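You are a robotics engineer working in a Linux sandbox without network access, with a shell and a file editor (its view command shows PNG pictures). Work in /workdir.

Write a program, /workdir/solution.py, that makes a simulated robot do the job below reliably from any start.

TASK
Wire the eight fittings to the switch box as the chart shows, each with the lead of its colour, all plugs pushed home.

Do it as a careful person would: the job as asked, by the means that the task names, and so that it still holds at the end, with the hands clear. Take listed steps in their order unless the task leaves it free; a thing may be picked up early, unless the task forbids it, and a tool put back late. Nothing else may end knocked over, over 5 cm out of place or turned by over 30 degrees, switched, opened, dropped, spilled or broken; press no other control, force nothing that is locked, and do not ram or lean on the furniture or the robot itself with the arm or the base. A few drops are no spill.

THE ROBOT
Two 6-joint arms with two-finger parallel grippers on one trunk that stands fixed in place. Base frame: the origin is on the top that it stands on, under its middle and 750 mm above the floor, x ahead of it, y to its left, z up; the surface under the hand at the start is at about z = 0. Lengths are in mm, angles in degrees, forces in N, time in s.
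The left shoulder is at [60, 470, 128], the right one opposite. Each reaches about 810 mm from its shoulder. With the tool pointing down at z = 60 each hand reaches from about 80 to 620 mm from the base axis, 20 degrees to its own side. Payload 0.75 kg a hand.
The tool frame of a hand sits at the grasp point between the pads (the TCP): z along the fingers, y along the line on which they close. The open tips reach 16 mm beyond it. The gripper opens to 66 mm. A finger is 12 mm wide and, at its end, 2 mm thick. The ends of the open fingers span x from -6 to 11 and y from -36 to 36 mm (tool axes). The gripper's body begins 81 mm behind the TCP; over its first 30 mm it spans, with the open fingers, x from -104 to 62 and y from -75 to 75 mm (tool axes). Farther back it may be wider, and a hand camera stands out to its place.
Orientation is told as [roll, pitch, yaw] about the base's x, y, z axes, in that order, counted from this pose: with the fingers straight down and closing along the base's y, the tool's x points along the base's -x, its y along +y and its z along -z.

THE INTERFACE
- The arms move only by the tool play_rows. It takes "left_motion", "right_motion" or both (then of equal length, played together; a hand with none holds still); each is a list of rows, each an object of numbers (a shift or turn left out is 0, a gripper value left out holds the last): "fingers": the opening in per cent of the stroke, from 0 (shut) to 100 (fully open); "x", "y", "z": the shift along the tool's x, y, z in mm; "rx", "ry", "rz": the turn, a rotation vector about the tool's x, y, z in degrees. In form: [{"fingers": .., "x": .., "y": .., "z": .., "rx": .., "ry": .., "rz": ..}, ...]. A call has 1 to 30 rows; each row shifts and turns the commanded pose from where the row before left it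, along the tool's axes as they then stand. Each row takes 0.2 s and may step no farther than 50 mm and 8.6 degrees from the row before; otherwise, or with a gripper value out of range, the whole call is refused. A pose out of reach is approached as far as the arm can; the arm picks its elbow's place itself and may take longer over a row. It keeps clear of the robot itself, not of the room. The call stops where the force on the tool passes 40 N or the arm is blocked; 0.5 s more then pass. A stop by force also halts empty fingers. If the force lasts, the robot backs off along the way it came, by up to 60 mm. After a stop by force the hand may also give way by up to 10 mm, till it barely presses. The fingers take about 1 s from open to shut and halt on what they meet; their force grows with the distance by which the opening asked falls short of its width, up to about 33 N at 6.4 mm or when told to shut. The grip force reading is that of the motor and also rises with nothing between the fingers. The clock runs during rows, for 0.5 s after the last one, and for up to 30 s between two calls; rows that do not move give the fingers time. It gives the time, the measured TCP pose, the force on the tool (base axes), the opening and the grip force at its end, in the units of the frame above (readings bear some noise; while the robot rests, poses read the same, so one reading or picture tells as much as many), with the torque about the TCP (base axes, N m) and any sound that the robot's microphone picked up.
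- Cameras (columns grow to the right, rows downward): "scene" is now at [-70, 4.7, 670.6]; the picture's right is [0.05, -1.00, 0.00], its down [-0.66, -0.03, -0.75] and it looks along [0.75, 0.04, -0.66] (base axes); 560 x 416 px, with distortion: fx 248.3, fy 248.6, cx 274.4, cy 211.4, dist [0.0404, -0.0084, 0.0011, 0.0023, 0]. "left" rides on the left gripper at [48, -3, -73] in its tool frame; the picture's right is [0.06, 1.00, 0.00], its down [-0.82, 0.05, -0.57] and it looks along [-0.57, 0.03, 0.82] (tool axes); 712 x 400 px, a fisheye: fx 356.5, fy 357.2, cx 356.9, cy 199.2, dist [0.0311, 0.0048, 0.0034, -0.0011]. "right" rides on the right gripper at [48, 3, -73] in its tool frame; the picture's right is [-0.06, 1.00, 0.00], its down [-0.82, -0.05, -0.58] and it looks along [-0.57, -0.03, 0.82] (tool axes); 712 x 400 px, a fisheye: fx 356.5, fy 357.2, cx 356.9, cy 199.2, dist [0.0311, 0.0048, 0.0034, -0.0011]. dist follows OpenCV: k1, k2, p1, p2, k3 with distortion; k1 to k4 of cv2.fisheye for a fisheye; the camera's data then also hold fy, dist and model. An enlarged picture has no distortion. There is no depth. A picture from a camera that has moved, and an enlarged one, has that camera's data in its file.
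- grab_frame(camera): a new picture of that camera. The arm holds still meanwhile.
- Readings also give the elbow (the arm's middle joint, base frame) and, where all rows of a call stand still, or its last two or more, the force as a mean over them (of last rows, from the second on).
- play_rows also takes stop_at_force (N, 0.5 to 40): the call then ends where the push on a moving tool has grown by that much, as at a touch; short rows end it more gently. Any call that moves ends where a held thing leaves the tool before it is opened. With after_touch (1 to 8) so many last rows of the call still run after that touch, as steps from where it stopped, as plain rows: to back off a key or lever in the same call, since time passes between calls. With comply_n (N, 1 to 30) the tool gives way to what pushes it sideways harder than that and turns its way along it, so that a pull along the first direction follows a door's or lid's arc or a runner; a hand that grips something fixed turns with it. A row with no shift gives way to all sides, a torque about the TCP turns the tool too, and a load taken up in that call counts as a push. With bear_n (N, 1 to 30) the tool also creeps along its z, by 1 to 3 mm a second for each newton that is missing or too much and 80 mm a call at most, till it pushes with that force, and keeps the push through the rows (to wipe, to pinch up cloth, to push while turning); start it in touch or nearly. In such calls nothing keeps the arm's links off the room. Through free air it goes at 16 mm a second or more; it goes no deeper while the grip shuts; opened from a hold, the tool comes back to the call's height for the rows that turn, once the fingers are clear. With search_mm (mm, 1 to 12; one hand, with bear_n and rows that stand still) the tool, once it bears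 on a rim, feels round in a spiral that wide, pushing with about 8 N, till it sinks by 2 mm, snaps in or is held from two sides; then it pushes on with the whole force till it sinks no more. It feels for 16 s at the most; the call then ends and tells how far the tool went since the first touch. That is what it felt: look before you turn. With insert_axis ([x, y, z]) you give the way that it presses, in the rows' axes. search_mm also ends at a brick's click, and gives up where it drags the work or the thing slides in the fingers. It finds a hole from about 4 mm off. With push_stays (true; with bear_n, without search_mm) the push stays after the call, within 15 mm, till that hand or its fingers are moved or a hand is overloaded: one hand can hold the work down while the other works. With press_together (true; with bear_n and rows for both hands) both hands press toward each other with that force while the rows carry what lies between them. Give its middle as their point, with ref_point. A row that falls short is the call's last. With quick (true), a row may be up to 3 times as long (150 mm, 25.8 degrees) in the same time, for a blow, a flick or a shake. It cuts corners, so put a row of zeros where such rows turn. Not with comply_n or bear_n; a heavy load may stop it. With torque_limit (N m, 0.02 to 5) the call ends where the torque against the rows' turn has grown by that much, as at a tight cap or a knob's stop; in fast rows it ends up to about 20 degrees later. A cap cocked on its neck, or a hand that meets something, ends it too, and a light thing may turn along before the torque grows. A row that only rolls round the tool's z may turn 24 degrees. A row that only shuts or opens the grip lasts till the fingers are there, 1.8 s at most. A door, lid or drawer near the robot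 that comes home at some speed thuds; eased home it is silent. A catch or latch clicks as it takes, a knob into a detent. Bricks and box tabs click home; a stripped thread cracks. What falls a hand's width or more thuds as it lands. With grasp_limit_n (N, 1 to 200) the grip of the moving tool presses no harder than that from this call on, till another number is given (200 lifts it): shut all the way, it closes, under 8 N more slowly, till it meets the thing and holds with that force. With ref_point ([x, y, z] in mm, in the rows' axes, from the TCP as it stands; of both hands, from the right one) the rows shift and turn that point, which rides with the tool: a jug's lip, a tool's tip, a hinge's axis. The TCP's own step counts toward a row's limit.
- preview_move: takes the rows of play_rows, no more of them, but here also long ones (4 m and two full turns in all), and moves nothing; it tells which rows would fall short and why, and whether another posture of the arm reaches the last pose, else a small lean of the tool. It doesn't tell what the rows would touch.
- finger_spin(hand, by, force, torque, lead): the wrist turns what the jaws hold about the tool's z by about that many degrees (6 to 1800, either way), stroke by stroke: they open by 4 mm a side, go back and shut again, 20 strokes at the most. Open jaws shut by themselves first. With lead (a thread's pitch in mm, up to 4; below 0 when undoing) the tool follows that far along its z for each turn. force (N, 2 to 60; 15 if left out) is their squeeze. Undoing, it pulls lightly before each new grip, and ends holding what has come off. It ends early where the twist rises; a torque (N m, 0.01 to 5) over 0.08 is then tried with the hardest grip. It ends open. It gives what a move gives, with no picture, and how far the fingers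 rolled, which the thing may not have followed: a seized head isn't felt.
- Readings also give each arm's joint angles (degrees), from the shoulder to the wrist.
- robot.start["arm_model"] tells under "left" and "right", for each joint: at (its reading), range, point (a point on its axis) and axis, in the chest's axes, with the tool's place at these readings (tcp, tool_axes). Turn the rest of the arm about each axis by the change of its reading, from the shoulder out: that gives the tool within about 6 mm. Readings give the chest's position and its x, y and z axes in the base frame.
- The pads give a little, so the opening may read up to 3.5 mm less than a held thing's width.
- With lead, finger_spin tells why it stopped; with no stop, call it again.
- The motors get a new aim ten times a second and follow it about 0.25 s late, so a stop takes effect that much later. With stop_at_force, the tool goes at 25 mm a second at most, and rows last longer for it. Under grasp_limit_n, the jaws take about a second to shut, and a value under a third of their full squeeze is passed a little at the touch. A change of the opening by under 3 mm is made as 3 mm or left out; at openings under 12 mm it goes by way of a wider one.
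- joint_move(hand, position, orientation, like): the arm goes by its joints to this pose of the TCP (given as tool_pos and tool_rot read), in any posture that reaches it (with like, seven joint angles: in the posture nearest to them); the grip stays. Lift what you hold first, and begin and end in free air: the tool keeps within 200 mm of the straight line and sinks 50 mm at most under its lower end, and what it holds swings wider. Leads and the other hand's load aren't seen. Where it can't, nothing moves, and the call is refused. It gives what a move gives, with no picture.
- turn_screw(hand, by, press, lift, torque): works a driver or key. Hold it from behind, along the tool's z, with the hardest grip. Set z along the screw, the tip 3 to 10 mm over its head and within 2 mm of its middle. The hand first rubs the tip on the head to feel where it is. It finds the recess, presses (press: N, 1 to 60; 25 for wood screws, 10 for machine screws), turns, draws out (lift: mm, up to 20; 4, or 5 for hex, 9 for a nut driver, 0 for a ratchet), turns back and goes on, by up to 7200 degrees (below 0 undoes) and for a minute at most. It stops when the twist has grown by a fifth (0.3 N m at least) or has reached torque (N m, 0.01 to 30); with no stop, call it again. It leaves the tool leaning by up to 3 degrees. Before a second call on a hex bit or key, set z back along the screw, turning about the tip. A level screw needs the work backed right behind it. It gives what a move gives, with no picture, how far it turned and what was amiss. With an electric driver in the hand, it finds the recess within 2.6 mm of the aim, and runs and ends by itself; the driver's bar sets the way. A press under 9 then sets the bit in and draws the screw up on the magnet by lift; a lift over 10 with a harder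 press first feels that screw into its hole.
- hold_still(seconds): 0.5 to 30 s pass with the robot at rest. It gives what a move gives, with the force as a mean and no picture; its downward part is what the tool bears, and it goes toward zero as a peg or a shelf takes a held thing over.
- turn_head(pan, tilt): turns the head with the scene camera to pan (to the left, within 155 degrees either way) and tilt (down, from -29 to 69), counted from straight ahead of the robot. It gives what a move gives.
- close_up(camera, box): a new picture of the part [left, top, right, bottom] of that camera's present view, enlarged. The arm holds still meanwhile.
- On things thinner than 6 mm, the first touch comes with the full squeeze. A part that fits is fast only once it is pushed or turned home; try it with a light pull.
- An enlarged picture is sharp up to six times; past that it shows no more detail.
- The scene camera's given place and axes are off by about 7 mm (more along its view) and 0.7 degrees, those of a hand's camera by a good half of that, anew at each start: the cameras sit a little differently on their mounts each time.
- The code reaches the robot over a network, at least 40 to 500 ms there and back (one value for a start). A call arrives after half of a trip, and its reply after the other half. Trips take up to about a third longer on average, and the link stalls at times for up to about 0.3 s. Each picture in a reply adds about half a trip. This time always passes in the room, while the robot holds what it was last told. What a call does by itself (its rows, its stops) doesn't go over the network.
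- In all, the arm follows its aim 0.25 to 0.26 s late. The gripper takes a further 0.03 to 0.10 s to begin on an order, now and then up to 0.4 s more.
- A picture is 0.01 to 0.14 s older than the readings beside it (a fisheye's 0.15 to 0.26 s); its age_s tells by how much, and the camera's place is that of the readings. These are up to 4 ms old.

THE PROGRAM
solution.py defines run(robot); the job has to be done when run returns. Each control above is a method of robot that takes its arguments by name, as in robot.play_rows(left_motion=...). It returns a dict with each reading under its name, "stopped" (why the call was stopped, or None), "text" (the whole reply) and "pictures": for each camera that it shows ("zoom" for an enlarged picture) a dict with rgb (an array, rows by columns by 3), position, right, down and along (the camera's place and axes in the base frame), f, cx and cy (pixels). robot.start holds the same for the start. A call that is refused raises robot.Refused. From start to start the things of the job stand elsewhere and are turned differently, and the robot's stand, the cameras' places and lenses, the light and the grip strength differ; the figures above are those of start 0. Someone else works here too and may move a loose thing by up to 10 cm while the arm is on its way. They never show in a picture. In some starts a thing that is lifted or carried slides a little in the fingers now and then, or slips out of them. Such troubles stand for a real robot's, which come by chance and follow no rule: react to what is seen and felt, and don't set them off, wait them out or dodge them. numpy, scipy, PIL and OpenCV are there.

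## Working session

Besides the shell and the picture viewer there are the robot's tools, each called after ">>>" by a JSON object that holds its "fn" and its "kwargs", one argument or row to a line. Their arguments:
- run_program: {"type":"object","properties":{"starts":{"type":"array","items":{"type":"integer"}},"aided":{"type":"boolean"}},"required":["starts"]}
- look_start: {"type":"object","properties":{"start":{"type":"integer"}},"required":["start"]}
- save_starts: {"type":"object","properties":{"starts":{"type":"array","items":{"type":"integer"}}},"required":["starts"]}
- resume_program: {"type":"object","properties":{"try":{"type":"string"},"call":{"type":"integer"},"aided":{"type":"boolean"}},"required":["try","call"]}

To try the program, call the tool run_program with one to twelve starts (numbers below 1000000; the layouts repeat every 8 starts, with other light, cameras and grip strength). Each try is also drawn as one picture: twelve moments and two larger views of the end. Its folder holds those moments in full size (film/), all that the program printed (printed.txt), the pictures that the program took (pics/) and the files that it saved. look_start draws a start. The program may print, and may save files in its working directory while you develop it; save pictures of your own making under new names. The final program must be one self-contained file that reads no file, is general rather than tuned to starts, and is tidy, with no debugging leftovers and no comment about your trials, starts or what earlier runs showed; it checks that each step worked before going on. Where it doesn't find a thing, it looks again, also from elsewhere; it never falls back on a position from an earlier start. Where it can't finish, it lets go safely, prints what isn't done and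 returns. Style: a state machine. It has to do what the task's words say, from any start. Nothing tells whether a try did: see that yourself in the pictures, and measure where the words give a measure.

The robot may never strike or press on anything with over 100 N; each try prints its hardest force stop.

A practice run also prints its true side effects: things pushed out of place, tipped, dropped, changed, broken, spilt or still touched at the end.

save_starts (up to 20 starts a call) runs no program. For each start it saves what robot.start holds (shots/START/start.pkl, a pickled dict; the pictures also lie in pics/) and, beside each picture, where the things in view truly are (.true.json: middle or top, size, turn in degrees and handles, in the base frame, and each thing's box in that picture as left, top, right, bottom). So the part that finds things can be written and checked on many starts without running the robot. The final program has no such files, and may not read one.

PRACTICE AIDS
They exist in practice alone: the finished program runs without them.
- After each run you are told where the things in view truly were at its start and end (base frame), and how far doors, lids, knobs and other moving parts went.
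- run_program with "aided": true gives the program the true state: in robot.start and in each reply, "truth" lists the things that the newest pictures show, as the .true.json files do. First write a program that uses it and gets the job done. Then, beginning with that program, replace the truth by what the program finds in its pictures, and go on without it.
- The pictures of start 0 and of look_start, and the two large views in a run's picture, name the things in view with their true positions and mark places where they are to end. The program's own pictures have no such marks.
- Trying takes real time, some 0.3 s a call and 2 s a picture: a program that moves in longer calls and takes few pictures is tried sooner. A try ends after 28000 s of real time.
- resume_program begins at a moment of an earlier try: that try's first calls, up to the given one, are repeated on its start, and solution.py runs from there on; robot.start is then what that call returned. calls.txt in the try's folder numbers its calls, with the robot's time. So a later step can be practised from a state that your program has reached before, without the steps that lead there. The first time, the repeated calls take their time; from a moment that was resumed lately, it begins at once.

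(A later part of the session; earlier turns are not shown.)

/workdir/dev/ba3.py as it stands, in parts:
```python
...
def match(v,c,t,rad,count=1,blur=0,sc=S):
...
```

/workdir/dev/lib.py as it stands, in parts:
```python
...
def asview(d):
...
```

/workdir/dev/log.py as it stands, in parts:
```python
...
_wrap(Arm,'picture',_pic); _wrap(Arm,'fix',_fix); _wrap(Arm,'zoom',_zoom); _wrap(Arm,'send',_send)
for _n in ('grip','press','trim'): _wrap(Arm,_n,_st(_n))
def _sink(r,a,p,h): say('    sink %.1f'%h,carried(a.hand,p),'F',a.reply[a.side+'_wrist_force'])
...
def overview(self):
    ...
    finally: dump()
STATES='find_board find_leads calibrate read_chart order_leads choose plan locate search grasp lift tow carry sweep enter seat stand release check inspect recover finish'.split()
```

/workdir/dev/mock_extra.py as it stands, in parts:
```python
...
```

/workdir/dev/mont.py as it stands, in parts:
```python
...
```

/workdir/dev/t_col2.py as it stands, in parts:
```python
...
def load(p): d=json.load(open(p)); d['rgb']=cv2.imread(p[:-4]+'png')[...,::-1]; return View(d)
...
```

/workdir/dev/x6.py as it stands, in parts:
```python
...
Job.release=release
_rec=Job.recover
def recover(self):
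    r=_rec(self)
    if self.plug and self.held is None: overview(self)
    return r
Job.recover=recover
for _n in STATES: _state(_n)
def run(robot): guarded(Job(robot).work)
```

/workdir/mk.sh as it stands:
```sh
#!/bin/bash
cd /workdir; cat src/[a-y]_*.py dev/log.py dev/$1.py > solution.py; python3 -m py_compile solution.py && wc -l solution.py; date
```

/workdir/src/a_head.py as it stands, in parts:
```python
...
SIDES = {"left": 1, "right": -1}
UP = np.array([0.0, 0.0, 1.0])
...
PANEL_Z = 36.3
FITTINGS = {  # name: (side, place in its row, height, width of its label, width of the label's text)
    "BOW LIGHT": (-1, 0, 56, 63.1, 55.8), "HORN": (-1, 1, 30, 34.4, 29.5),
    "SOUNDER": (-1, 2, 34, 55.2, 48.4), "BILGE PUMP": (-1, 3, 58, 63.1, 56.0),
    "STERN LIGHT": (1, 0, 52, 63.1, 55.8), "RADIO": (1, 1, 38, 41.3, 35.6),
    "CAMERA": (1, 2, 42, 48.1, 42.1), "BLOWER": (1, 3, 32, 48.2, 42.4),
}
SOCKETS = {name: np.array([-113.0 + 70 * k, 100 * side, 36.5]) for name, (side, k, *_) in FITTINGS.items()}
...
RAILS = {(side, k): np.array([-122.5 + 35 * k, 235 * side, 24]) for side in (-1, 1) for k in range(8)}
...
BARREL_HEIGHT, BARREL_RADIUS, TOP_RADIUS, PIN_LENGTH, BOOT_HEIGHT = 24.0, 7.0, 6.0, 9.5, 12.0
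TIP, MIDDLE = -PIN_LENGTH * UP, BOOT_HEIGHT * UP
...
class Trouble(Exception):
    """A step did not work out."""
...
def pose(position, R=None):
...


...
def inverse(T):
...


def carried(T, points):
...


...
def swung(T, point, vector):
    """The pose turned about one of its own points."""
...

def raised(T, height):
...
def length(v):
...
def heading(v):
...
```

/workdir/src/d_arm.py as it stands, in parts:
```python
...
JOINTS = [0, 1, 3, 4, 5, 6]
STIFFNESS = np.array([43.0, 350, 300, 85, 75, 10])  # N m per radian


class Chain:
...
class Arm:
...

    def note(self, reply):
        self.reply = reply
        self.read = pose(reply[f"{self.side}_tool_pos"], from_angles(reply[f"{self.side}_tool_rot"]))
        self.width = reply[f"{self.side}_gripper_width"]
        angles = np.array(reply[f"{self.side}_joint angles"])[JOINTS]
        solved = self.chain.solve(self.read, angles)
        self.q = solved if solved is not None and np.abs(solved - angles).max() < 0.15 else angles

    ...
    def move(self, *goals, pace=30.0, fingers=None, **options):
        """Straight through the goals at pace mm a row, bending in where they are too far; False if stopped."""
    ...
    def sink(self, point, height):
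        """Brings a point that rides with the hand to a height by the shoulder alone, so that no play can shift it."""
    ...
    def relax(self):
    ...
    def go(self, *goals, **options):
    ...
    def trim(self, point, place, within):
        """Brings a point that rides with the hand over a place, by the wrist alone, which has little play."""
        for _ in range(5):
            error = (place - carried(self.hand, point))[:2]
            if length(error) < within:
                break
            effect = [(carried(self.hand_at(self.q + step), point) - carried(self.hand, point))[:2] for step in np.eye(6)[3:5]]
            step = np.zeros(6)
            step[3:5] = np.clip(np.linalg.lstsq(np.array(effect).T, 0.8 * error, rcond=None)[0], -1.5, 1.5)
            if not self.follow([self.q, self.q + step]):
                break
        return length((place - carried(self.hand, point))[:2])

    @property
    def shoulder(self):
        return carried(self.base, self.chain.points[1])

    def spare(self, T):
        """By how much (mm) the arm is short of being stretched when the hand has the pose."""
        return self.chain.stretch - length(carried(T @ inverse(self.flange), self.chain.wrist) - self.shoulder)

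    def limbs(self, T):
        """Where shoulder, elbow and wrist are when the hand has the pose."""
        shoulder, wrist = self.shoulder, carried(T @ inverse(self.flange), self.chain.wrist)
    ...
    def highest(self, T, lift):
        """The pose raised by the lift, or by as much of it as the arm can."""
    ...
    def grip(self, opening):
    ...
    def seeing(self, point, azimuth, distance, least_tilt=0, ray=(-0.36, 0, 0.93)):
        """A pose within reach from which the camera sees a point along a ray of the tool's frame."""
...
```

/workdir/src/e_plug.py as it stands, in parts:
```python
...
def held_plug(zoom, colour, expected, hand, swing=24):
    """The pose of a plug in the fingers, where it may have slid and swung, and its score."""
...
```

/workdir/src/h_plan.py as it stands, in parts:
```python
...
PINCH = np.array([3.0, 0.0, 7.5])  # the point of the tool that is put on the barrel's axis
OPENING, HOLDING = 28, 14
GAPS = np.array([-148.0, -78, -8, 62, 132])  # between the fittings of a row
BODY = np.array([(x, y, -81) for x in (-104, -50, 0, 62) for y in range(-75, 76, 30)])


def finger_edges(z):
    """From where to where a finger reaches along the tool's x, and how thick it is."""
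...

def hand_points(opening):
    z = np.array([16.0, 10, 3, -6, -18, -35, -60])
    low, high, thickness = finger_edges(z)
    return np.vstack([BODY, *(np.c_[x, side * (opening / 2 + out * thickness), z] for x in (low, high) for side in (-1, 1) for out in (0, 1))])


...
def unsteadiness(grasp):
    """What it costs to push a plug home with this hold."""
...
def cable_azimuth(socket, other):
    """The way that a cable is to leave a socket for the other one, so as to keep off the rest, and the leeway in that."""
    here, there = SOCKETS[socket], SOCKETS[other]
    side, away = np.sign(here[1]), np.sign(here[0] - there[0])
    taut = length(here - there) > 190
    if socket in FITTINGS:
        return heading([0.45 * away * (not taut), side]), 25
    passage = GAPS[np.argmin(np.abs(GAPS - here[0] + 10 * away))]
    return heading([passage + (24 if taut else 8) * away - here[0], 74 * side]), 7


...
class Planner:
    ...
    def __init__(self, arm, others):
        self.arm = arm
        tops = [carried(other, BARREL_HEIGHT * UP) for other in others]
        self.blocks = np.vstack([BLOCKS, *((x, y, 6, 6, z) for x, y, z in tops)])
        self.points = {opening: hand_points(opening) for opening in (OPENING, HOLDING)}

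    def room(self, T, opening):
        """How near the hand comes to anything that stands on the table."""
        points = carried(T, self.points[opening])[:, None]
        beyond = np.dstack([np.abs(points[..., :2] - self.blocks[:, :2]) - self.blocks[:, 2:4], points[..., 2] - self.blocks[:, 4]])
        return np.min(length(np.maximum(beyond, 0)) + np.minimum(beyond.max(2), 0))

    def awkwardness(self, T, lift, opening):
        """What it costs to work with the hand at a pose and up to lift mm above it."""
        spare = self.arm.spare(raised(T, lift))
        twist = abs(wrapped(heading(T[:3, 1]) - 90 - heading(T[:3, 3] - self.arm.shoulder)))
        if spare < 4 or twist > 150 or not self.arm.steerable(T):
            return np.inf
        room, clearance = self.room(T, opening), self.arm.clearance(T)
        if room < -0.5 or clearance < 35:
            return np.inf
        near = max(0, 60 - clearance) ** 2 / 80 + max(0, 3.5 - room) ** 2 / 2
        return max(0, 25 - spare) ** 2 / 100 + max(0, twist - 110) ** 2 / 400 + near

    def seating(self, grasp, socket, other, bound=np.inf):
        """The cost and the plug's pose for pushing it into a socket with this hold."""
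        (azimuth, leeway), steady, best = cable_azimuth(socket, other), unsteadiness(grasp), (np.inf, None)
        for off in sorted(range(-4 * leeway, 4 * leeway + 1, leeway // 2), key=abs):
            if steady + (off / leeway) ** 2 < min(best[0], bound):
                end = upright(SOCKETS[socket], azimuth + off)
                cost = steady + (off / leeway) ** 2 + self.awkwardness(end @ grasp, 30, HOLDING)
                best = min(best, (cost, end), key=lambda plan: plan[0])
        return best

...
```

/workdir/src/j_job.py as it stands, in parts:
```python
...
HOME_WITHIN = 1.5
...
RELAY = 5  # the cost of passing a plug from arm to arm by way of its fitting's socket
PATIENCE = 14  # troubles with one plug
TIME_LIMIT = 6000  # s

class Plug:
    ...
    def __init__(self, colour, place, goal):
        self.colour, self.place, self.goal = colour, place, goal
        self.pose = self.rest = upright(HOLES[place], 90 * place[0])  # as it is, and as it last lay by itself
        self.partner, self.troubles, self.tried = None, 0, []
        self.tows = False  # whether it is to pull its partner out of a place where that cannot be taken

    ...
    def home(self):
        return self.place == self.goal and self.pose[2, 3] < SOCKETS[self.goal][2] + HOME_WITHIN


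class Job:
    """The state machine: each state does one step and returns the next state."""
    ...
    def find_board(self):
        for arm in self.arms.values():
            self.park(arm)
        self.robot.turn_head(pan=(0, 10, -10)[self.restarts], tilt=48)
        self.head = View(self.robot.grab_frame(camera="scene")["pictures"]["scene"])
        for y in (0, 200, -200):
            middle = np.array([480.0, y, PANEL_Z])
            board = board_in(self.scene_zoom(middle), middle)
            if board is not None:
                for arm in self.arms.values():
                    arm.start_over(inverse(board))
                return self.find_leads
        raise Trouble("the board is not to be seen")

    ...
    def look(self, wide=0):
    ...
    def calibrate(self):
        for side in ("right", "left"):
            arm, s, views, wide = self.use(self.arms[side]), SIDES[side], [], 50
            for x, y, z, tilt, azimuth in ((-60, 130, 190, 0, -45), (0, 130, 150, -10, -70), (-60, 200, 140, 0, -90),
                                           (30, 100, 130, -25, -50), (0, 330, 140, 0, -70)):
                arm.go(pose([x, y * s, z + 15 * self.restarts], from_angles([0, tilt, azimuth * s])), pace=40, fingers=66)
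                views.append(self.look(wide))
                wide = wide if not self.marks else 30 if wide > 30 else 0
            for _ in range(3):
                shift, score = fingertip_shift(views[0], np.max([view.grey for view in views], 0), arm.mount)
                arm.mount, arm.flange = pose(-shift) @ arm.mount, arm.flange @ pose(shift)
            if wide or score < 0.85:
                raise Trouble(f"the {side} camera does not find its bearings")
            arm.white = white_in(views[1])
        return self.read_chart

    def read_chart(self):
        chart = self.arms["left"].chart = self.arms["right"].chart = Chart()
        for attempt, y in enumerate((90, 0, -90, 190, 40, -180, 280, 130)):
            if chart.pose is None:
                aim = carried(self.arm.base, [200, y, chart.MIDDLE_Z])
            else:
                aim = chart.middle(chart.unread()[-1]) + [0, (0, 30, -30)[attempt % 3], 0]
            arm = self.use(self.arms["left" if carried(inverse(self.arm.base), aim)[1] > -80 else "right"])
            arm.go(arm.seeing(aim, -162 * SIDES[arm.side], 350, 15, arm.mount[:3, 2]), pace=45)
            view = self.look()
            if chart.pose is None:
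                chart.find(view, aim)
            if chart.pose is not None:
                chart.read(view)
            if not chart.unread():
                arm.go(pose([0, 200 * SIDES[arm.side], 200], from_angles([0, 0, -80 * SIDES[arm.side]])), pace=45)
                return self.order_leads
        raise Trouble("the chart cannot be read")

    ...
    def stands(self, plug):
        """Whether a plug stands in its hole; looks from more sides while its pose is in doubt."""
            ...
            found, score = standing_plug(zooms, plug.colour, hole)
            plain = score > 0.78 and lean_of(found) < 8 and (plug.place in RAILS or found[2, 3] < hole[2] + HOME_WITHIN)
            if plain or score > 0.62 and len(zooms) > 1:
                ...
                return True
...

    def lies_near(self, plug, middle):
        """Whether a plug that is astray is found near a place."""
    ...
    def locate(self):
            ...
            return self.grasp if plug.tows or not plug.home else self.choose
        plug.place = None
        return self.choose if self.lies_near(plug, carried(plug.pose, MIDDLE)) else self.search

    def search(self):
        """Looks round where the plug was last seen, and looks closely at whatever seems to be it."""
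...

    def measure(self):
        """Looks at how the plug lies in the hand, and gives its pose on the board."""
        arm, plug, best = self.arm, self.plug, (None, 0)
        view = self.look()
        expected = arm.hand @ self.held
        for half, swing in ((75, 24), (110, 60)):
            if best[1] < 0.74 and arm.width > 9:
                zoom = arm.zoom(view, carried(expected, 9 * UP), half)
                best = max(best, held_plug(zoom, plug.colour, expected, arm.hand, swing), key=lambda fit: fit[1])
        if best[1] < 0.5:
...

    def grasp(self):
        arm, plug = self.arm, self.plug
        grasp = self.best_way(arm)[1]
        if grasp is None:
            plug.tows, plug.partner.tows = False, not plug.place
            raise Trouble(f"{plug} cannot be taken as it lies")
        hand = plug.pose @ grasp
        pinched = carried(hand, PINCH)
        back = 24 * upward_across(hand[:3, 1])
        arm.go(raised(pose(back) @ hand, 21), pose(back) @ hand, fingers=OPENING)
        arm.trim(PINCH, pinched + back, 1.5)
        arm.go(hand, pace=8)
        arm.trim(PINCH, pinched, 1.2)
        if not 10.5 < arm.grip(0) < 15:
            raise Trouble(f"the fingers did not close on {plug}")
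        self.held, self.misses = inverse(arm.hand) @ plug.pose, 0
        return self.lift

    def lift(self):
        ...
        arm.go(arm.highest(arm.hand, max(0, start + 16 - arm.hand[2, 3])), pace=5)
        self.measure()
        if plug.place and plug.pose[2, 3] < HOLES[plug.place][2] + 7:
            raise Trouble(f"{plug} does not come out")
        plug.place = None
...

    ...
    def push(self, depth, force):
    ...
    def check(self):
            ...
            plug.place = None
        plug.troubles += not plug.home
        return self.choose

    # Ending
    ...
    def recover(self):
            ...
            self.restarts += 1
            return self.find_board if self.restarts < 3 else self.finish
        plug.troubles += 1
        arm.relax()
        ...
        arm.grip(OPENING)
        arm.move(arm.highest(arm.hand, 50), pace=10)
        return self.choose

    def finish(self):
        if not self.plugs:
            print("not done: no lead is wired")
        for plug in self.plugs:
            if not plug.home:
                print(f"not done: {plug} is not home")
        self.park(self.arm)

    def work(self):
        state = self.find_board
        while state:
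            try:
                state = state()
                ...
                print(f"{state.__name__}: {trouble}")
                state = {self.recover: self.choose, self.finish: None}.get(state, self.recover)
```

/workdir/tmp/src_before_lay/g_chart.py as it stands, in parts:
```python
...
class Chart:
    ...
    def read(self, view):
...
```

```bash
cd /workdir; cat dev/lib.py; cat dev/mock.py | head -80; cat dev/x7.py
```

```text
import glob,sys,pickle,os,time
sys.path.insert(0,'/workdir/dev')
for _f in sorted(glob.glob('/workdir/src/[a-y]_*.py')): exec(compile(open(_f).read(),_f,'exec'))
from mont import mont
np.set_printoptions(precision=2,suppress=True,linewidth=200)
def asview(d):
    if not d: return None
    v=View.__new__(View); v.__dict__.update(d); v.rgb=(cv2.imdecode(v.rgb,1) if v.rgb.ndim<3 else v.rgb).astype(np.float32); v.grey=v.rgb.mean(2); return v
def bgr(v): return np.ascontiguousarray(v.rgb[...,::-1]).clip(0,255).astype(np.uint8)
def dots(im,px,col=(0,0,255),r=1):
    for p in np.asarray(px).reshape(-1,2):
        if np.all(np.abs(p)<5000): cv2.circle(im,tuple(np.round(p*8).astype(int)),r*8,col,-1,cv2.LINE_AA,3)
def scatter(x,y,c,label='',size=420):
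    x,y,c=map(np.asarray,(x,y,c)); im=np.full((size,size,3),255,np.uint8)
    lo=np.array([x.min(),y.min()]); hi=np.array([x.max(),y.max()]); lo,hi=lo-.07*(hi-lo),hi+.07*(hi-lo)
    P=lambda a,b:(int((a-lo[0])/(hi[0]-lo[0])*size),int(size-(b-lo[1])/(hi[1]-lo[1])*size))
    for k in (0,1):
        st=min([s for s in (.1,.2,.5,1,2,5,10,20,50,100) if (hi[k]-lo[k])/s<11])
        for v in np.arange(np.ceil(lo[k]/st)*st,hi[k],st):
            a,b=(P(v,lo[1]),P(v,hi[1])) if k==0 else (P(lo[0],v),P(hi[0],v)); cv2.line(im,a,b,(215,215,215)); cv2.putText(im,'%g'%round(v,2),(a[0]+1,a[1]-3),0,.35,(0,0,0))
    col=cv2.applyColorMap(((c-c.min())/(np.ptp(c)+1e-9)*255).astype(np.uint8),cv2.COLORMAP_JET)[:,0]
    for a,b,k in zip(x,y,col): cv2.circle(im,P(a,b),3,k.tolist(),-1,cv2.LINE_AA)
    cv2.putText(im,label+' c:%.1f..%.1f'%(c.min(),c.max()),(30,14),0,.45,(0,0,0)); return im
"""Kinematic dry run: python3 dev/mock.py start [start ...]"""
import sys,os,pickle,runpy,traceback
os.chdir('/workdir/tmp')
src=open('/workdir/solution.py').read()
B={0:(510.5,97.6,.9),1:(460,25,0),2:(465.5,48.8,2.6),3:(462,31.2,1.1),4:(460,25,0),5:(460,25,0),6:(466,9.7,1.1),7:(466.5,49.1,.9)}
exec(src)
class Mock:
    class Refused(Exception): pass
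    def __init__(s,k):
        s.start=pickle.load(open(f'/workdir/shots/{k}/start.pkl','rb')); s.r=dict(s.start); s.r['text']=''; s.arm={d:Arm(s,d) for d in SIDES}; s.k=k; s.low=[]
    def play_rows(s,**k):
        for d in SIDES:
            a=s.arm[d]
            for row in k.get(d+'_motion',[]):
                v=np.array([row.get(n,0) for n in('x','y','z','rx','ry','rz')]); assert length(v[:3])<=50 and length(v[3:])<=8.6
                T=a.read@pose(v[:3],turn(v[3:])); q=a.chain.solve(T,a.q)
                if q is None: print('  mock: unreachable',T[:3,3]); continue
                a.chart=CH; c=a.clearance(T)
                if c<45: s.low.append((NOW['state'],round(c)))
                a.q,a.read=q,T; s.r['time']=round(s.r['time']+.2,1)
                if 'fingers' in row: s.r[d+'_gripper_width']=max(row['fingers']*.66,12.5)
            s.r[d+'_tool_pos']=a.read[:3,3]; s.r[d+'_tool_rot']=to_angles(a.read[:3,:3]); s.r[d+'_joint angles']=np.insert(a.q,2,0)
        s.r['time']=round(s.r['time']+.8,1); return dict(s.r)
    def turn_head(s,**k): return s.r
    def hold_still(s,**k): return s.r
    def grab_frame(s,camera): return s.start
    def close_up(s,camera,box): return {'pictures':{'zoom':s.start['pictures'][camera]}}
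Arm.play=lambda s,q:(np.zeros(6),np.zeros(6))
Arm.fix=lambda s,v,wide=0:10
def _press(s,p,d,f): s.move(raised(s.hand,-d)); s.reply['text']='snap'
Arm.press=_press
_wrap(Arm,'press',_st('press'))
_init=Job.__init__
def init(s,r): _init(s,r); NOW['job']=s
Job.__init__=init
held_plug=lambda z,c,P,*a,**k:(P,1.0)
def standing_plug(zs,c,place):
    p=NOW['job'].plug; h=heading(p.pose[:3,0])
    if p.place in RAILS and p.partner.place in SOCKETS: h=heading([np.sign(p.partner.pose[0,3]-place[0]),.27*p.place[0]])
    return upright(place,h),1.0
loose_plug=lambda zs,c,m:(NOW['job'].plug.pose,1.0)
white_in=lambda v:np.full(3,200.)
top_colour=lambda v,P:np.array(COLOURS[NOW['job'].plug.colour])*200
for _n in ('held','standing','loose'): _wrap(globals(),_n+'_plug',_fit(_n))
fingertip_shift=lambda *a:(np.zeros(3),1)
dump=lambda:0
if os.path.exists('/workdir/dev/mock_extra.py'): exec(open('/workdir/dev/mock_extra.py').read())
for k in map(int,sys.argv[1:]):
    BB=eval(os.environ['B']) if 'B' in os.environ else B[k%8]; board_in=lambda *a:upright([*BB[:2],0],BB[2])
    CH=Chart(); CH.pose=pose([200,CY,138],turn([0,60,0])); m=Mock(k); print('start',k); run(m); print('  time',m.r['time'],'low',{t:min(c for u,c in m.low if u==t) for t,_ in m.low})

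_rel=Job.release
def release(self):
    r=_rel(self)
    if self.plug.partner.home and self.plug.home: overview(self)
    return r
Job.release=release
DROPS={'n':0,'done':set(),'rng':None}
_car=Job.carry
def carry(self):
    p,a=self.plug,self.arm
    if DROPS['rng'] is None: DROPS['rng']=np.random.default_rng(int(abs(self.robot.start['left_tool_pos'][0])*10)); DROPS['n']=int(DROPS['rng'].integers(3))
    if id(p) not in DROPS['done']:
        DROPS['done'].add(id(p)); DROPS['n']+=1
        if DROPS['n']%3==0:
            end=self.planner(a,p).seating(inverse(self.held),p.goal,p.partner.goal)[1]
            if end is not None:
                h=105 if p.partner.place in SOCKETS else 80; over=a.highest(end@inverse(self.held),h-end[2,3]); up=a.highest(a.hand,h-p.pose[2,3]); f=DROPS['rng'].uniform(-.2,1.1)
                a.go(*([a.hand] if f<0 else [up,nudged(up,gap(up,over)*min(f,1))]),pace=20); a.grip(22); a.grip(0); say('    DROP %.1f'%f,carried(a.hand@self.held,MIDDLE).round())
                raise Trouble('dropped')
    return _car(self)
carry.__name__='carry'
Job.carry=carry
_gf=Arm.picture
def picture(self):
    g=self.robot.grab_frame; 
    class R:
        @staticmethod
        def grab_frame(camera): r=g(camera=camera); NOW['truth']=r.get('truth'); return r
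    rb,self.robot=self.robot,R
    try: return _gf(self)
    finally: self.robot=rb
Arm.picture=picture
def _ln(r,j,p,m):
    t=NOW.get('truth') or []
    if isinstance(t,dict): t=t.get('things') or [e for v in t.values() if isinstance(v,(list,dict)) for e in (v['things'] if isinstance(v,dict) else v)]
    pickle.dump(t,open('truth.pkl','wb'))
    say('    TRUTH',r,carried(p.pose,MIDDLE).round() if r else '',[carried(j.arm.base,e['centre']).round().astype(int).tolist() for e in t if e.get('name','').startswith(p.colour.lower()+' plug')])
_wrap(Job,'lies_near',_ln)
for _n in STATES: _state(_n)
def run(robot): guarded(Job(robot).work)
```

```bash
cd /workdir; cat > tmp/t.py <<'EOF'
exec(open('/workdir/dev/lib.py').read())
import re
n=0
for d in sorted(glob.glob('runs/02[4-7]_*')):
    L=open(d+'/log.txt').read().split('\n'); loose=False
    for i,l in enumerate(L):
        if l.startswith(('locate','search')): col=l.split()[3]
        if '] plug' in l and 'loose' in l: loose=True
        if '] plug' in l and 'standing' in l: loose=False
        m=re.match(r'    \[(\d+)\] plug (\S+).*held',l)
        if m and loose:
            loose=False
            if not os.path.exists(d+'/it/%s.pkl'%m[1]): continue
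            tag,hand,mount,v,z,T=pickle.load(open(d+'/it/%s.pkl'%m[1],'rb')); z=asview(z)
            if float(m[2])<0.8:
                F=swung(T,MIDDLE,180*T[:3,0]); r=held_plug(z,col,F,hand)
                print(d[5:],m[1],col,m[2],'flipped %.2f'%r[1],flush=True)
EOF
python3 -W ignore tmp/t.py
```

```text
024_start2 72 BLUE 0.76 flipped 0.48
024_start2 303 GREY 0.77 flipped 0.57
024_start2 344 PURPLE 0.77 flipped 0.59
024_start3 114 BLUE 0.73 flipped 0.41
024_start3 179 RED 0.79 flipped 0.47
024_start3 387 YELLOW 0.52 flipped 0.47
024_start3 402 YELLOW 0.75 flipped 0.62
024_start5 129 GREY 0.55 flipped 0.40
024_start5 164 ORANGE 0.69 flipped 0.60
024_start5 347 ORANGE 0.67 flipped 0.61
024_start5 417 ORANGE 0.65 flipped 0.58
025_start59 78 RED 0.74 flipped 0.50
026_start104 156 PURPLE 0.78 flipped 0.55
027_start202 34 YELLOW 0.64 flipped 0.76
027_start202 46 YELLOW 0.57 flipped 0.71
027_start202 98 YELLOW 0.78 flipped 0.70
027_start207 172 BROWN 0.79 flipped 0.55
```

```bash
cd /workdir; python3 - <<'EOF'
import cv2,numpy as np,glob
a=cv2.imread('start0/pics/000_scene.png'); print(a.shape)
fs=sorted(glob.glob('runs/027_start207/film/*.png')); print(fs, cv2.imread(fs[0]).shape)
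ims=[cv2.imread(f) for f in (fs[2],fs[5],fs[8],fs[9])]
cv2.imwrite('tmp/m.png',np.vstack([np.hstack(ims[:2]),np.hstack(ims[2:])]))
EOF
```

```text
(416, 560, 3)
['runs/027_start207/film/00_0s.png', 'runs/027_start207/film/01_45s.png', 'runs/027_start207/film/02_128s.png', 'runs/027_start207/film/03_204s.png', 'runs/027_start207/film/04_388s.png', 'runs/027_start207/film/05_596s.png', 'runs/027_start207/film/06_819s.png', 'runs/027_start207/film/07_1010s.png', 'runs/027_start207/film/08_1402s.png', 'runs/027_start207/film/09_1751s.png', 'runs/027_start207/film/10_2268s.png', 'runs/027_start207/film/11_2403s.png'] (400, 640, 3)
```

View /workdir/tmp/m.png

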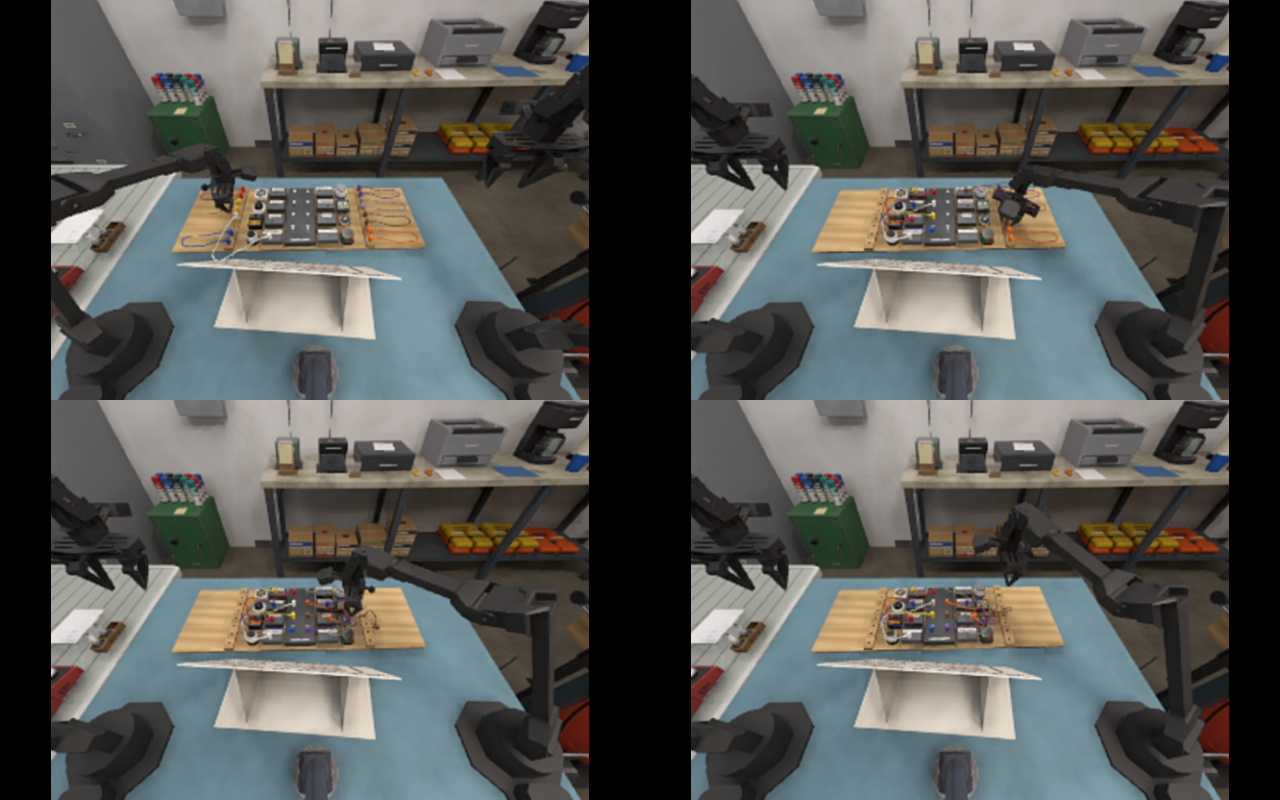

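```bash
cd /workdir; cat > dev/holds.py <<'EOF'
import re,sys,numpy as np
R=[]
for d in sys.argv[1:]:
    L=open(d+'/log.txt').read().split('\n')
    for i,l in enumerate(L):
        if l.startswith('grasp t') and 'none' not in L[i+1]:
            who=next(x for x in L[i::-1] if x.startswith(('locate','search')))
            h=float(L[i+1].split()[-1]); seg=L[i:i+16]
            g=next((x for x in seg if x.startswith('    grip')),None); f=next((x for x in seg if ' held ' in x),None)
            tr=[x for x in seg[:6] if x.startswith('    trim')]
            if f and g and len(tr)==2 and not any('TROUBLE' in x for x in seg[:7]):
                hold=np.array(re.search(r'hold \[(.*?)\]',f)[1].split(),float); F=np.array(eval(re.search(r'F (\[.*?\])',tr[1])[1]))
                R.append((hold[2]-h,np.hypot(*hold[:2]),np.linalg.norm(F),float(tr[1].split()[-1]),d[5:],' '.join(who.split()[3:])))
a=np.array([r[:4] for r in R]); print(len(a)); print(np.percentile(a,[0,1,5,25,50,75,95,99,100],axis=0).round(1))
for r in R:
    if abs(r[0])>3.3 or r[2]>6: print(np.round(r[:4],1),*r[4:])
EOF
python3 dev/holds.py runs/025_* runs/026_* runs/027_*
```

```text
528
[[-4.9  0.   0.2  0. ]
 [-3.6  0.   0.2  0.1]
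 [-2.5  0.1  0.4  0.2]
 [-0.9  0.3  0.8  0.5]
 [ 0.   0.6  1.1  0.7]
 [ 1.1  0.9  1.5  1. ]
 [ 2.3  1.7  2.3  1.2]
 [ 3.7  3.6  4.   1.2]
 [ 4.9  6.5 15.6  4.1]]
[2.5 1.1 6.1 1.1] 025_start57 YELLOW (1, 3) -> 4 left
[-3.6  0.5  2.9  0.4] 025_start58 PURPLE (-1, 6) -> SOUNDER right
[-3.7  1.2  1.4  0.5] 025_start60 YELLOW (1, 4) -> 4 left
[-3.5  2.9  1.   0.9] 025_start61 PURPLE (-1, 7) -> 1 right
[4.3 0.9 1.3 0.8] 025_start62 GREY (-1, 5) -> 7 right
[-0.9  4.6 15.6  1.5] 025_start62 ORANGE None -> 5 right
[-4.2  1.   1.   0.7] 025_start62 PURPLE (-1, 6) -> SOUNDER right
[-3.4  0.7  0.4  0.7] 026_start101 RED (1, 7) -> 8 left
[3.7 0.3 1.4 0.3] 026_start104 YELLOW (1, 5) -> BLOWER left
[-3.8  0.9  3.9  1.1] 026_start104 ORANGE (-1, 0) -> 5 right
[3.9 3.7 2.7 0.5] 026_start104 PURPLE None -> 1 right
[3.4 0.1 1.4 0.9] 026_start106 PURPLE (-1, 7) -> 1 right
[3.4 0.4 1.  0.8] 026_start96 BROWN (-1, 2) -> 3 right
[3.7 0.3 2.6 0.6] 027_start200 GREY (-1, 4) -> BOW LIGHT right
[-3.3  0.5  1.8  0.6] 027_start200 PURPLE (-1, 7) -> 1 right
[-1.7  3.4 11.5  4.1] 027_start202 YELLOW None -> BLOWER left
[1.4 2.  6.1 1.7] 027_start202 YELLOW (1, 2) -> BLOWER left
[4.2 0.2 3.4 0.7] 027_start205 PURPLE (-1, 7) -> 1 right
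[-4.9  0.9  2.7  0.9] 027_start207 BROWN BILGE PUMP -> BILGE PUMP right
[4.9 1.8 1.6 1.1] 027_start207 BROWN 3 -> 3 right
[-3.5  0.1  0.5  0.4] 027_start208 GREY (-1, 4) -> BOW LIGHT right
[3.9 0.2 1.4 0.4] 027_start208 ORANGE (-1, 0) -> 5 right
[3.5 0.6 1.7 0.9] 027_start214 PURPLE (-1, 7) -> 1 right
[3.5 0.4 1.5 1. ] 027_start216 RED (1, 6) -> RADIO left
[3.7 0.7 1.6 0.9] 027_start216 GREY (-1, 4) -> BOW LIGHT right
[-4.   1.3  1.2  0.2] 027_start216 GREY (-1, 5) -> BOW LIGHT right
```

```bash
cd /workdir; python3 - <<'EOF'
import re
def sub(path,old,new):
    s=open(path).read(); assert s.count(old)==1,(path,old,s.count(old)); open(path,'w').write(s.replace(old,new))
D,H,J='src/d_arm.py','src/h_plan.py','src/j_job.py'

# arm
sub(D,'''        self.width = reply[f"{self.side}_gripper_width"]
''','''        self.width, self.force = reply[f"{self.side}_gripper_width"], length(reply[f"{self.side}_wrist_force"])
''')
sub(D,'''            if length(error) < within:
                break
            effect''','''            if length(error) < within or self.force > BLOCKED:
                break
            effect''')
sub(D,'''STIFFNESS = np.array([43.0, 350, 300, 85, 75, 10])  # N m per radian
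''','''STIFFNESS = np.array([43.0, 350, 300, 85, 75, 10])  # N m per radian
BLOCKED = 12  # a force on the hand at which small corrections are given up
''')
sub(D,'''        return length((place - carried(self.hand, point))[:2])

''','''        return length((place - carried(self.hand, point))[:2])

    def settle(self, point, place, within):
        """Brings a point that rides with the hand from close by to a place; tells how far off that it stays."""
        self.trim(point, place, within)
        for _ in range(2):
            if 2 * within < abs(carried(self.hand, point)[2] - place[2]) < 8 and self.force < BLOCKED:
                self.sink(point, place[2])
                self.trim(point, place, within)
        return length(place - carried(self.hand, point))

''')

# planning
sub(H,'''BODY = np.array([(x, y, -81) for x in (-104, -50, 0, 62) for y in range(-75, 76, 30)])
''','''BODY = np.array([(x, y, -89, 12) for x in range(-96, 55, 25) for y in range(-66, 67, 22)])  # balls: middle and radius
''')
sub(H,'''def hand_points(opening):
    z = np.array([16.0, 10, 3, -6, -18, -35, -60])
    low, high, thickness = finger_edges(z)
    return np.vstack([BODY, *(np.c_[x, side * (opening / 2 + out * thickness), z] for x in (low, high) for side in (-1, 1) for out in (0, 1))])
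''','''def hand_balls(opening):
    """The hand's shape: balls for the body, and points along the fingers' edges."""
    z = np.array([16.0, 10, 3, -6, -18, -35, -60])
    low, high, thickness = finger_edges(z)
    return np.vstack([BODY, *(np.c_[x, side * (opening / 2 + out * thickness), z, 0 * z]
                              for x in (low, high) for side in (-1, 1) for out in (0, 1))])
''')
sub(H,'''        self.points = {opening: hand_points(opening) for opening in (OPENING, HOLDING)}
''','''        self.balls = {opening: hand_balls(opening) for opening in (OPENING, HOLDING)}
''')
sub(H,'''        points = carried(T, self.points[opening])[:, None]
''','''        points, radii = carried(T, self.balls[opening][:, :3])[:, None], self.balls[opening][:, 3:]
''')
sub(H,'''np.minimum(beyond.max(2), 0))''','''np.minimum(beyond.max(2), 0) - radii)''')
sub(H,'''        return max(0, 25 - spare) ** 2 / 100 + max(0, twist - 110) ** 2 / 400 + near
''','''        return max(0, 25 - spare) ** 2 / 100 + max(0, twist - 110) ** 2 / 400 + near + 10 * T[2, 1] ** 2
''')
sub(H,'''    if socket in FITTINGS:
        return heading([0.45 * away * (not taut), side]), 25
''','''    if socket in FITTINGS:
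        too_tall = FITTINGS[socket][2] > here[2] + BOOT_HEIGHT  # for the cable to pass over it
        return heading([0.45 * (-1 if too_tall else away) * (not taut), side]), 25
''')
sub(H,'''self.awkwardness(end @ grasp, 30, HOLDING)''','''self.awkwardness(raised(end, 1) @ grasp, 29, HOLDING)''')

# job
sub(J,'''PATIENCE = 14 ''','''PATIENCE = 20 ''')
sub(J,'''        self.partner, self.troubles, self.tried = None, 0, []
''','''        self.partner, self.troubles, self.fumbles, self.tried = None, 0, 0, []
        self.within = HOME_WITHIN  # how far above its socket it may seem to stand
''')
sub(J,'''SOCKETS[self.goal][2] + HOME_WITHIN

''','''SOCKETS[self.goal][2] + self.within

''')
sub(J,'''(plug.place in RAILS or found[2, 3] < hole[2] + HOME_WITHIN)''','''(plug.place in RAILS or found[2, 3] < hole[2] + plug.within)''')
sub(J,'''pan=(0, 10, -10)[self.restarts]''','''pan=(0, 10, -10)[self.restarts % 3]''')
sub(J,'''                return self.find_leads
''','''                return self.calibrate if self.plugs else self.find_leads
''')
sub(J,'''z + 15 * self.restarts]''','''z + 15 * (self.restarts % 3)]''')
sub(J,'''                return self.order_leads
''','''                return self.choose if self.plugs else self.order_leads
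''')
sub(J,'''        plug.place = None
        return self.choose if self.lies_near(plug, carried(plug.pose, MIDDLE)) else self.search
''','''        had_place, plug.place = plug.place, None
        if had_place and not self.marks:
            return self.take_bearings
        return self.choose if self.lies_near(plug, carried(plug.pose, MIDDLE)) else self.search
''')
sub(J,'''    def measure(self):
        """Looks at how the plug lies in the hand, and gives its pose on the board."""
        arm, plug, best = self.arm, self.plug, (None, 0)
        view = self.look()
        expected = arm.hand @ self.held
        for half, swing in ((75, 24), (110, 60)):
            if best[1] < 0.74 and arm.width > 9:
                zoom = arm.zoom(view, carried(expected, 9 * UP), half)
''','''    def measure(self, either_way_up=False):
        """Looks at how the plug lies in the hand, and gives its pose on the board."""
        arm, plug, best = self.arm, self.plug, (None, 0)
        view = self.look()
        for half, swing, flip in [(75, 24, 0), (110, 60, 0)] + [(75, 24, 180)] * either_way_up:
            if best[1] < 0.74 and arm.width > 9:
                expected = arm.hand @ self.held @ swung(np.eye(4), MIDDLE, [flip, 0, 0])
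                zoom = arm.zoom(view, carried(expected, 9 * UP), half)
''')
sub(J,'''        if grasp is None:
            plug.tows, plug.partner.tows = False, not plug.place
            raise Trouble(f"{plug} cannot be taken as it lies")
''','''        if grasp is None or plug.fumbles > 1 and not plug.place:
            plug.fumbles, plug.tows, plug.partner.tows = 0, False, not plug.place
            raise Trouble(f"{plug} cannot be taken as it lies")
        plug.fumbles += 1
''')
sub(J,'''        arm.trim(PINCH, pinched, 1.2)
        if not 10.5 < arm.grip(0) < 15:
            raise Trouble(f"the fingers did not close on {plug}")
        self.held, self.misses = inverse(arm.hand) @ plug.pose, 0
        return self.lift
''','''        if arm.settle(PINCH, pinched, 1.2) > 8:
            raise Trouble(f"the fingers do not get to {plug}")
        if not 10.5 < arm.grip(0) < 15:
            raise Trouble(f"the fingers did not close on {plug}")
        self.held, self.hole, self.misses, plug.fumbles = inverse(arm.hand) @ plug.pose, plug.place, 0, 0
        if plug.place == plug.goal and not plug.tows and unsteadiness(grasp) < np.inf:
            plug.within = min(plug.within + 0.5, HOME_WITHIN + 1)
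            return self.seat
        return self.lift
''')
sub(J,'''pace=5)
        self.measure()
''','''pace=5)
        self.measure(either_way_up=self.hole is None)
''')
sub(J,'''        arm, plug = self.arm, self.plug
        for force in (16, 20, 24):
            self.push(PIN_LENGTH, force)
            snapped = "snap" in arm.reply["text"]
            if snapped:
                break
        arm.relax()
        self.measure()
        if plug.home and (snapped or plug.pose[2, 3] < SOCKETS[self.hole][2] + HOME_WITHIN / 3):
            return self.release
''','''        """Pushes the plug home."""
        for force in (16, 20, 24):
            self.push(PIN_LENGTH, force)
            snapped = "snap" in self.arm.reply["text"]
            if snapped:
                break
        self.arm.relax()
        if self.measure()[2, 3] < SOCKETS[self.hole][2] + (self.plug.within if snapped else HOME_WITHIN / 2):
            return self.release
''')
sub(J,'''            return self.find_board if self.restarts < 3 else self.finish
''','''            return self.find_board if self.restarts < RESTARTS else self.finish
''')
sub(J,'''TIME_LIMIT = 6000''','''RESTARTS = 6
TIME_LIMIT = 6000''')
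sub(J,'''        arm.move(arm.highest(arm.hand, 50), pace=10)
        return self.choose
''','''        arm.move(arm.highest(arm.hand, 50), pace=10)
        return self.take_bearings

    def take_bearings(self):
        """Looks whether the board is still where it was, and finds it anew if not."""
        arm, side = self.arm, SIDES[self.arm.side]
        for each in self.arms.values():
            each.allow_for_a_push()
        arm.go(arm.highest(arm.hand, 40), arm.seeing(np.array([0, 110 * side, PANEL_Z]), -90 * side, 240), pace=40, fingers=66)
        self.look()
        if self.marks:
            return self.choose
        self.plug = None
        raise Trouble("the board is not where it was")
''')
sub(J,'''                state = {self.recover: self.choose, self.finish: None}.get(state, self.recover)''',
'''                state = self.after_trouble_in(state)''')
sub(J,'''    def work(self):''','''    def after_trouble_in(self, state):
        if state == self.finish:
            return None
        return self.choose if self.plug and state in (self.recover, self.take_bearings) else self.recover

    def work(self):''')
sub(D,'''    def note(self, reply):''','''    def allow_for_a_push(self):
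        """Widens the doubt about the board's place."""
        self.doubt[:6, :6] += np.diag([2, 2, 0, 0, 0, 0.5]) ** 2

    def note(self, reply):''')
EOF
grep -n "self.hole" src/j_job.py | head -30
```

```text
279:        self.held, self.hole, self.misses, plug.fumbles = inverse(arm.hand) @ plug.pose, plug.place, 0, 0
295:        self.measure(either_way_up=self.hole is None)
313:        (cost, self.end), self.hole = planner.seating(grasp, plug.goal, plug.partner.goal), plug.goal
318:                _, self.hole, self.end = other
328:        return self.stand if self.hole in RAILS else self.sweep if self.misses > 1 else self.enter
333:            shift = HOLES[self.hole] + 6 * UP + aside - carried(self.end, TIP)
341:        self.arm.press(tip, max(0, carried(self.arm.hand, tip)[2] - HOLES[self.hole][2] + depth), force)
345:        arm, socket = self.arm, SOCKETS[self.hole]
356:        plug, socket = self.plug, SOCKETS[self.hole]
358:        plug.tried.append(self.hole)
367:        plug.place = self.hole
378:        if self.measure()[2, 3] < SOCKETS[self.hole][2] + (self.plug.within if snapped else HOME_WITHIN / 2):
385:        arm, plug, hole = self.arm, self.plug, RAILS[self.hole]
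386:        plug.tried.append(self.hole)
398:        plug.place = self.hole
```

```bash
cd /workdir; python3 - <<'EOF'
def sub(path,old,new):
    s=open(path).read(); assert s.count(old)==1,(path,old,s.count(old)); open(path,'w').write(s.replace(old,new))
J='src/j_job.py'
sub(J,'''        plug.troubles += not plug.home
        return self.choose
''','''        plug.troubles += not plug.home
        return self.choose if self.marks else self.take_bearings
''')
sub('dev/x6.py','''_rec=Job.recover
def recover(self):
    r=_rec(self)
    if self.plug and self.held is None: overview(self)
    return r
Job.recover=recover
''','')
sub('dev/log.py','inspect recover finish','inspect recover take_bearings finish')
sub('dev/log.py',"for _n in ('grip','press','trim')","for _n in ('grip','press','trim','settle')")
EOF
./mk.sh x6; for k in 4 0 7; do CY=$(python3 -c "print({4:19,0:49,7:49}[$k])") python3 dev/mock.py $k; python3 dev/brief.py tmp; done
```

```text
1775 solution.py
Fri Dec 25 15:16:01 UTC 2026
start 4
  time 653.2 low {}
== tmp
63.8 WHITE (1, 2)  STERN LIGHT L #13 1.00 z24 l0 b90 c0.0 t0 e110 k1.1 P0 z41.5 P0 z36.5 z36.5
95.2 WHITE (1, 3)  6 L #20 1.00 z24 l0 b165 c0.6 t-15 e111 k0.8 P0 z41.5 P0 z36.5 z36.5
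131.8 YELLOW (1, 5)  BLOWER L #28 1.00 z24 l0 b90 c1.8 t-20 e86/66 k0.8 P0 z41.5 P0 z36.5 z36.5
162.4 YELLOW (1, 4)  4 L #35 1.00 z24 l0 b15 c0.7 t-5 e78 k0.8 P0 z41.5 P0 z36.5 z36.5
198.8 BLUE (1, 1)  CAMERA L #43 1.00 z24 l0 b90 c0.0 t0 e62 k0.9 P0 z41.5 P0 z36.5 z36.5
230.0 BLUE (1, 0)  2 L #50 1.00 z24 l0 b15 c0.3 t0 e86 k0.9 P0 z41.5 P0 z36.5 z36.5
267.0 RED (1, 6)  RADIO L #58 1.00 z24 l0 b90 c0.0 t0 e110 k1.0 P0 z41.5 P0 z36.5 z36.5
297.8 RED (1, 7)  8 L #65 1.00 z24 l0 b165 c1.9 t-25 e107 k0.8 P0 z41.5 P0 z36.5 z36.5
339.4 BROWN (-1, 3)  BILGE PUMP R #73 1.00 z24 l0 b-90 c1.6 t-25 e-118 k0.7 P-0 z41.5 P-0 z36.5 z36.5
371.8 BROWN (-1, 2)  3 R #80 1.00 z24 l0 b-15 c0.9 t-15 e-80 k0.8 P-0 z41.5 P-0 z36.5 z36.5
408.4 GREY (-1, 4)  BOW LIGHT R #88 1.00 z24 l0 b-90 c0.0 t0 e-94 k1.0 P-0 z41.5 P-0 z36.5 z36.5
438.8 GREY (-1, 5)  7 R #95 1.00 z24 l0 b-165 c3.8 t-35 e-94 k0.8 P-0 z41.5 P-0 z36.5 z36.5
476.4 ORANGE (-1, 1)  HORN R #103 1.00 z24 l0 b-90 c0.0 t0 e-118 k0.9 P-0 z41.5 P-0 z36.5 z36.5
507.0 ORANGE (-1, 0)  5 R #110 1.00 z24 l0 b-15 c1.7 t-25 e-113 k0.8 P-0 z41.5 P-0 z36.5 z36.5
544.4 PURPLE (-1, 6)  SOUNDER R #118 1.00 z24 l0 b-90 c0.7 t-10 e-70 k0.8 P-0 z41.5 P-0 z36.5 z36.5
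575.0 PURPLE (-1, 7)  1 R #125 1.00 z24 l0 b-165 c0.3 t-10 e-88 k0.9 P-0 z41.5 P-0 z36.5 z36.5
inspect 36.5 36.5 36.5 36.5 36.5 36.5 36.5 36.5 36.5 36.5 36.5 36.5 36.5 36.5 36.5 36.5 end 648.8
start 0
  time 706.8 low {}
== tmp
63.6 WHITE (1, 2)  STERN LIGHT L #13 1.00 z24 l0 b90 c0.0 t0 e110 k1.1 P0 z41.5 P0 z36.5 z36.5
95.0 WHITE (1, 3)  6 L #20 1.00 z24 l0 b165 c0.4 t-10 e111 k0.9 P0 z41.5 P0 z36.5 z36.5
131.6 YELLOW (1, 5)  BLOWER L #28 1.00 z24 l0 b90 c2.5 t-25 e86/66 k0.8 P0 z41.5 P0 z36.5 z36.5
162.4 YELLOW (1, 4)  4 L #35 1.00 z24 l0 b15 c1.1 t0 e78 k0.9 P0 z41.5 P0 z36.5 z36.5
203.2 BLUE (1, 1)  CAMERA L #43 1.00 z24 l0 b90 c0.0 t0 e62 k0.8 P0 z41.5 P0 z36.5 z36.5
234.4 BLUE (1, 0)  2 L #50 1.00 z24 l0 b15 c0.8 t0 e86 k1.0 P0 z41.5 P0 z36.5 z36.5
271.2 RED (1, 6)  RADIO L #58 1.00 z24 l0 b90 c0.0 t0 e110 k1.0 P0 z41.5 P0 z36.5 z36.5
302.2 RED (1, 7)  8 L #65 1.00 z24 l0 b165 c2.0 t-25 e107 k0.8 P0 z41.5 P0 z36.5 z36.5
343.6 BROWN (-1, 3)  BILGE PUMP R #73 1.00 z24 l0 b-90 c6.9 t-45 e-130/-114 k0.7 P0 z41.5 P0 z36.5 z36.5
377.8 BROWN (-1, 2)  3 R #80 1.00 z24 l0 b-15 c4.7 t-40 e-80 k0.7 P0 z41.5 P0 z36.5 z36.5
414.8 GREY (-1, 4)  BOW LIGHT R #88 1.00 z24 l0 b-90 c0.3 t-10 e-94 k0.8 P0 z41.5 P0 z36.5 z36.5
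449.4 GREY BOW LIGHT  7 L #95 1.00 z36 l0 b-94 c5.1 t-35 P0 e-94 k0.7 P0 z41.5 P0 z36.5 z36.5
489.2 GREY (-1, 5)  BOW LIGHT R #102 1.00 z24 l0 b-15 c5.2 t-15 e-58/-90 k0.8 P0 z41.5 P0 z36.5 z36.5
529.8 ORANGE (-1, 1)  HORN R #110 1.00 z24 l0 b-90 c1.0 t-20 e-118 k0.8 P0 z41.5 P0 z36.5 z36.5
560.2 ORANGE (-1, 0)  5 R #117 1.00 z24 l0 b-15 c6.2 t-45 e-113 k0.7 P0 z41.5 P0 z36.5 z36.5
598.0 PURPLE (-1, 6)  SOUNDER R #125 1.00 z24 l0 b-90 c4.5 t-35 e-82/-66 k0.8 P0 z41.5 P0 z36.5 z36.5
629.2 PURPLE (-1, 7)  1 R #132 1.00 z24 l0 b-165 c2.9 t-30 e-91 k0.8 P0 z41.5 P0 z36.5 z36.5
inspect 36.5 36.5 36.5 36.5 36.5 36.5 36.5 36.5 36.5 36.5 36.5 36.5 36.5 36.5 36.5 36.5 end 702.4
start 7
  time 653.4 low {}
== tmp
64.0 WHITE (1, 2)  STERN LIGHT L #13 1.00 z24 l0 b90 c0.0 t0 e110 k1.1 P1 z41.5 P1 z36.5 z36.5
95.4 WHITE (1, 3)  6 L #20 1.00 z24 l0 b165 c0.3 t-10 e111 k0.8 P1 z41.5 P1 z36.5 z36.5
131.8 YELLOW (1, 5)  BLOWER L #28 1.00 z24 l0 b90 c1.5 t-15 e86/66 k0.8 P1 z41.5 P1 z36.5 z36.5
162.4 YELLOW (1, 4)  4 L #35 1.00 z24 l0 b15 c0.7 t0 e78 k0.8 P1 z41.5 P1 z36.5 z36.5
198.8 BLUE (1, 1)  CAMERA L #43 1.00 z24 l0 b90 c0.0 t0 e62 k0.9 P1 z41.5 P1 z36.5 z36.5
230.0 BLUE (1, 0)  2 L #50 1.00 z24 l0 b15 c0.4 t0 e86 k0.9 P1 z41.5 P1 z36.5 z36.5
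267.0 RED (1, 6)  RADIO L #58 1.00 z24 l0 b90 c0.0 t0 e110 k1.0 P1 z41.5 P1 z36.5 z36.5
297.8 RED (1, 7)  8 L #65 1.00 z24 l0 b165 c1.7 t-25 e107 k0.7 P1 z41.5 P1 z36.5 z36.5
338.6 BROWN (-1, 3)  BILGE PUMP R #73 1.00 z24 l0 b-90 c2.3 t-30 e-118 k0.7 P-1 z41.5 P-1 z36.5 z36.5
371.2 BROWN (-1, 2)  3 R #80 1.00 z24 l0 b-15 c1.5 t-20 e-80 k0.8 P-1 z41.5 P-1 z36.5 z36.5
407.8 GREY (-1, 4)  BOW LIGHT R #88 1.00 z24 l0 b-90 c0.0 t0 e-94 k0.9 P-1 z41.5 P-1 z36.5 z36.5
438.2 GREY (-1, 5)  7 R #95 1.00 z24 l0 b-165 c5.2 t-40 e-94 k0.7 P-1 z41.5 P-1 z36.5 z36.5
476.8 ORANGE (-1, 1)  HORN R #103 1.00 z24 l0 b-90 c0.0 t0 e-118 k0.8 P-1 z41.5 P-1 z36.5 z36.5
507.4 ORANGE (-1, 0)  5 R #110 1.00 z24 l0 b-15 c2.4 t-30 e-113 k0.7 P-1 z41.5 P-1 z36.5 z36.5
545.0 PURPLE (-1, 6)  SOUNDER R #118 1.00 z24 l0 b-90 c1.5 t-20 e-70 k0.8 P-1 z41.5 P-1 z36.5 z36.5
575.6 PURPLE (-1, 7)  1 R #125 1.00 z24 l0 b-165 c0.6 t-15 e-88 k0.9 P-1 z41.5 P-1 z36.5 z36.5
inspect 36.5 36.5 36.5 36.5 36.5 36.5 36.5 36.5 36.5 36.5 36.5 36.5 36.5 36.5 36.5 36.5 end 649.0
```

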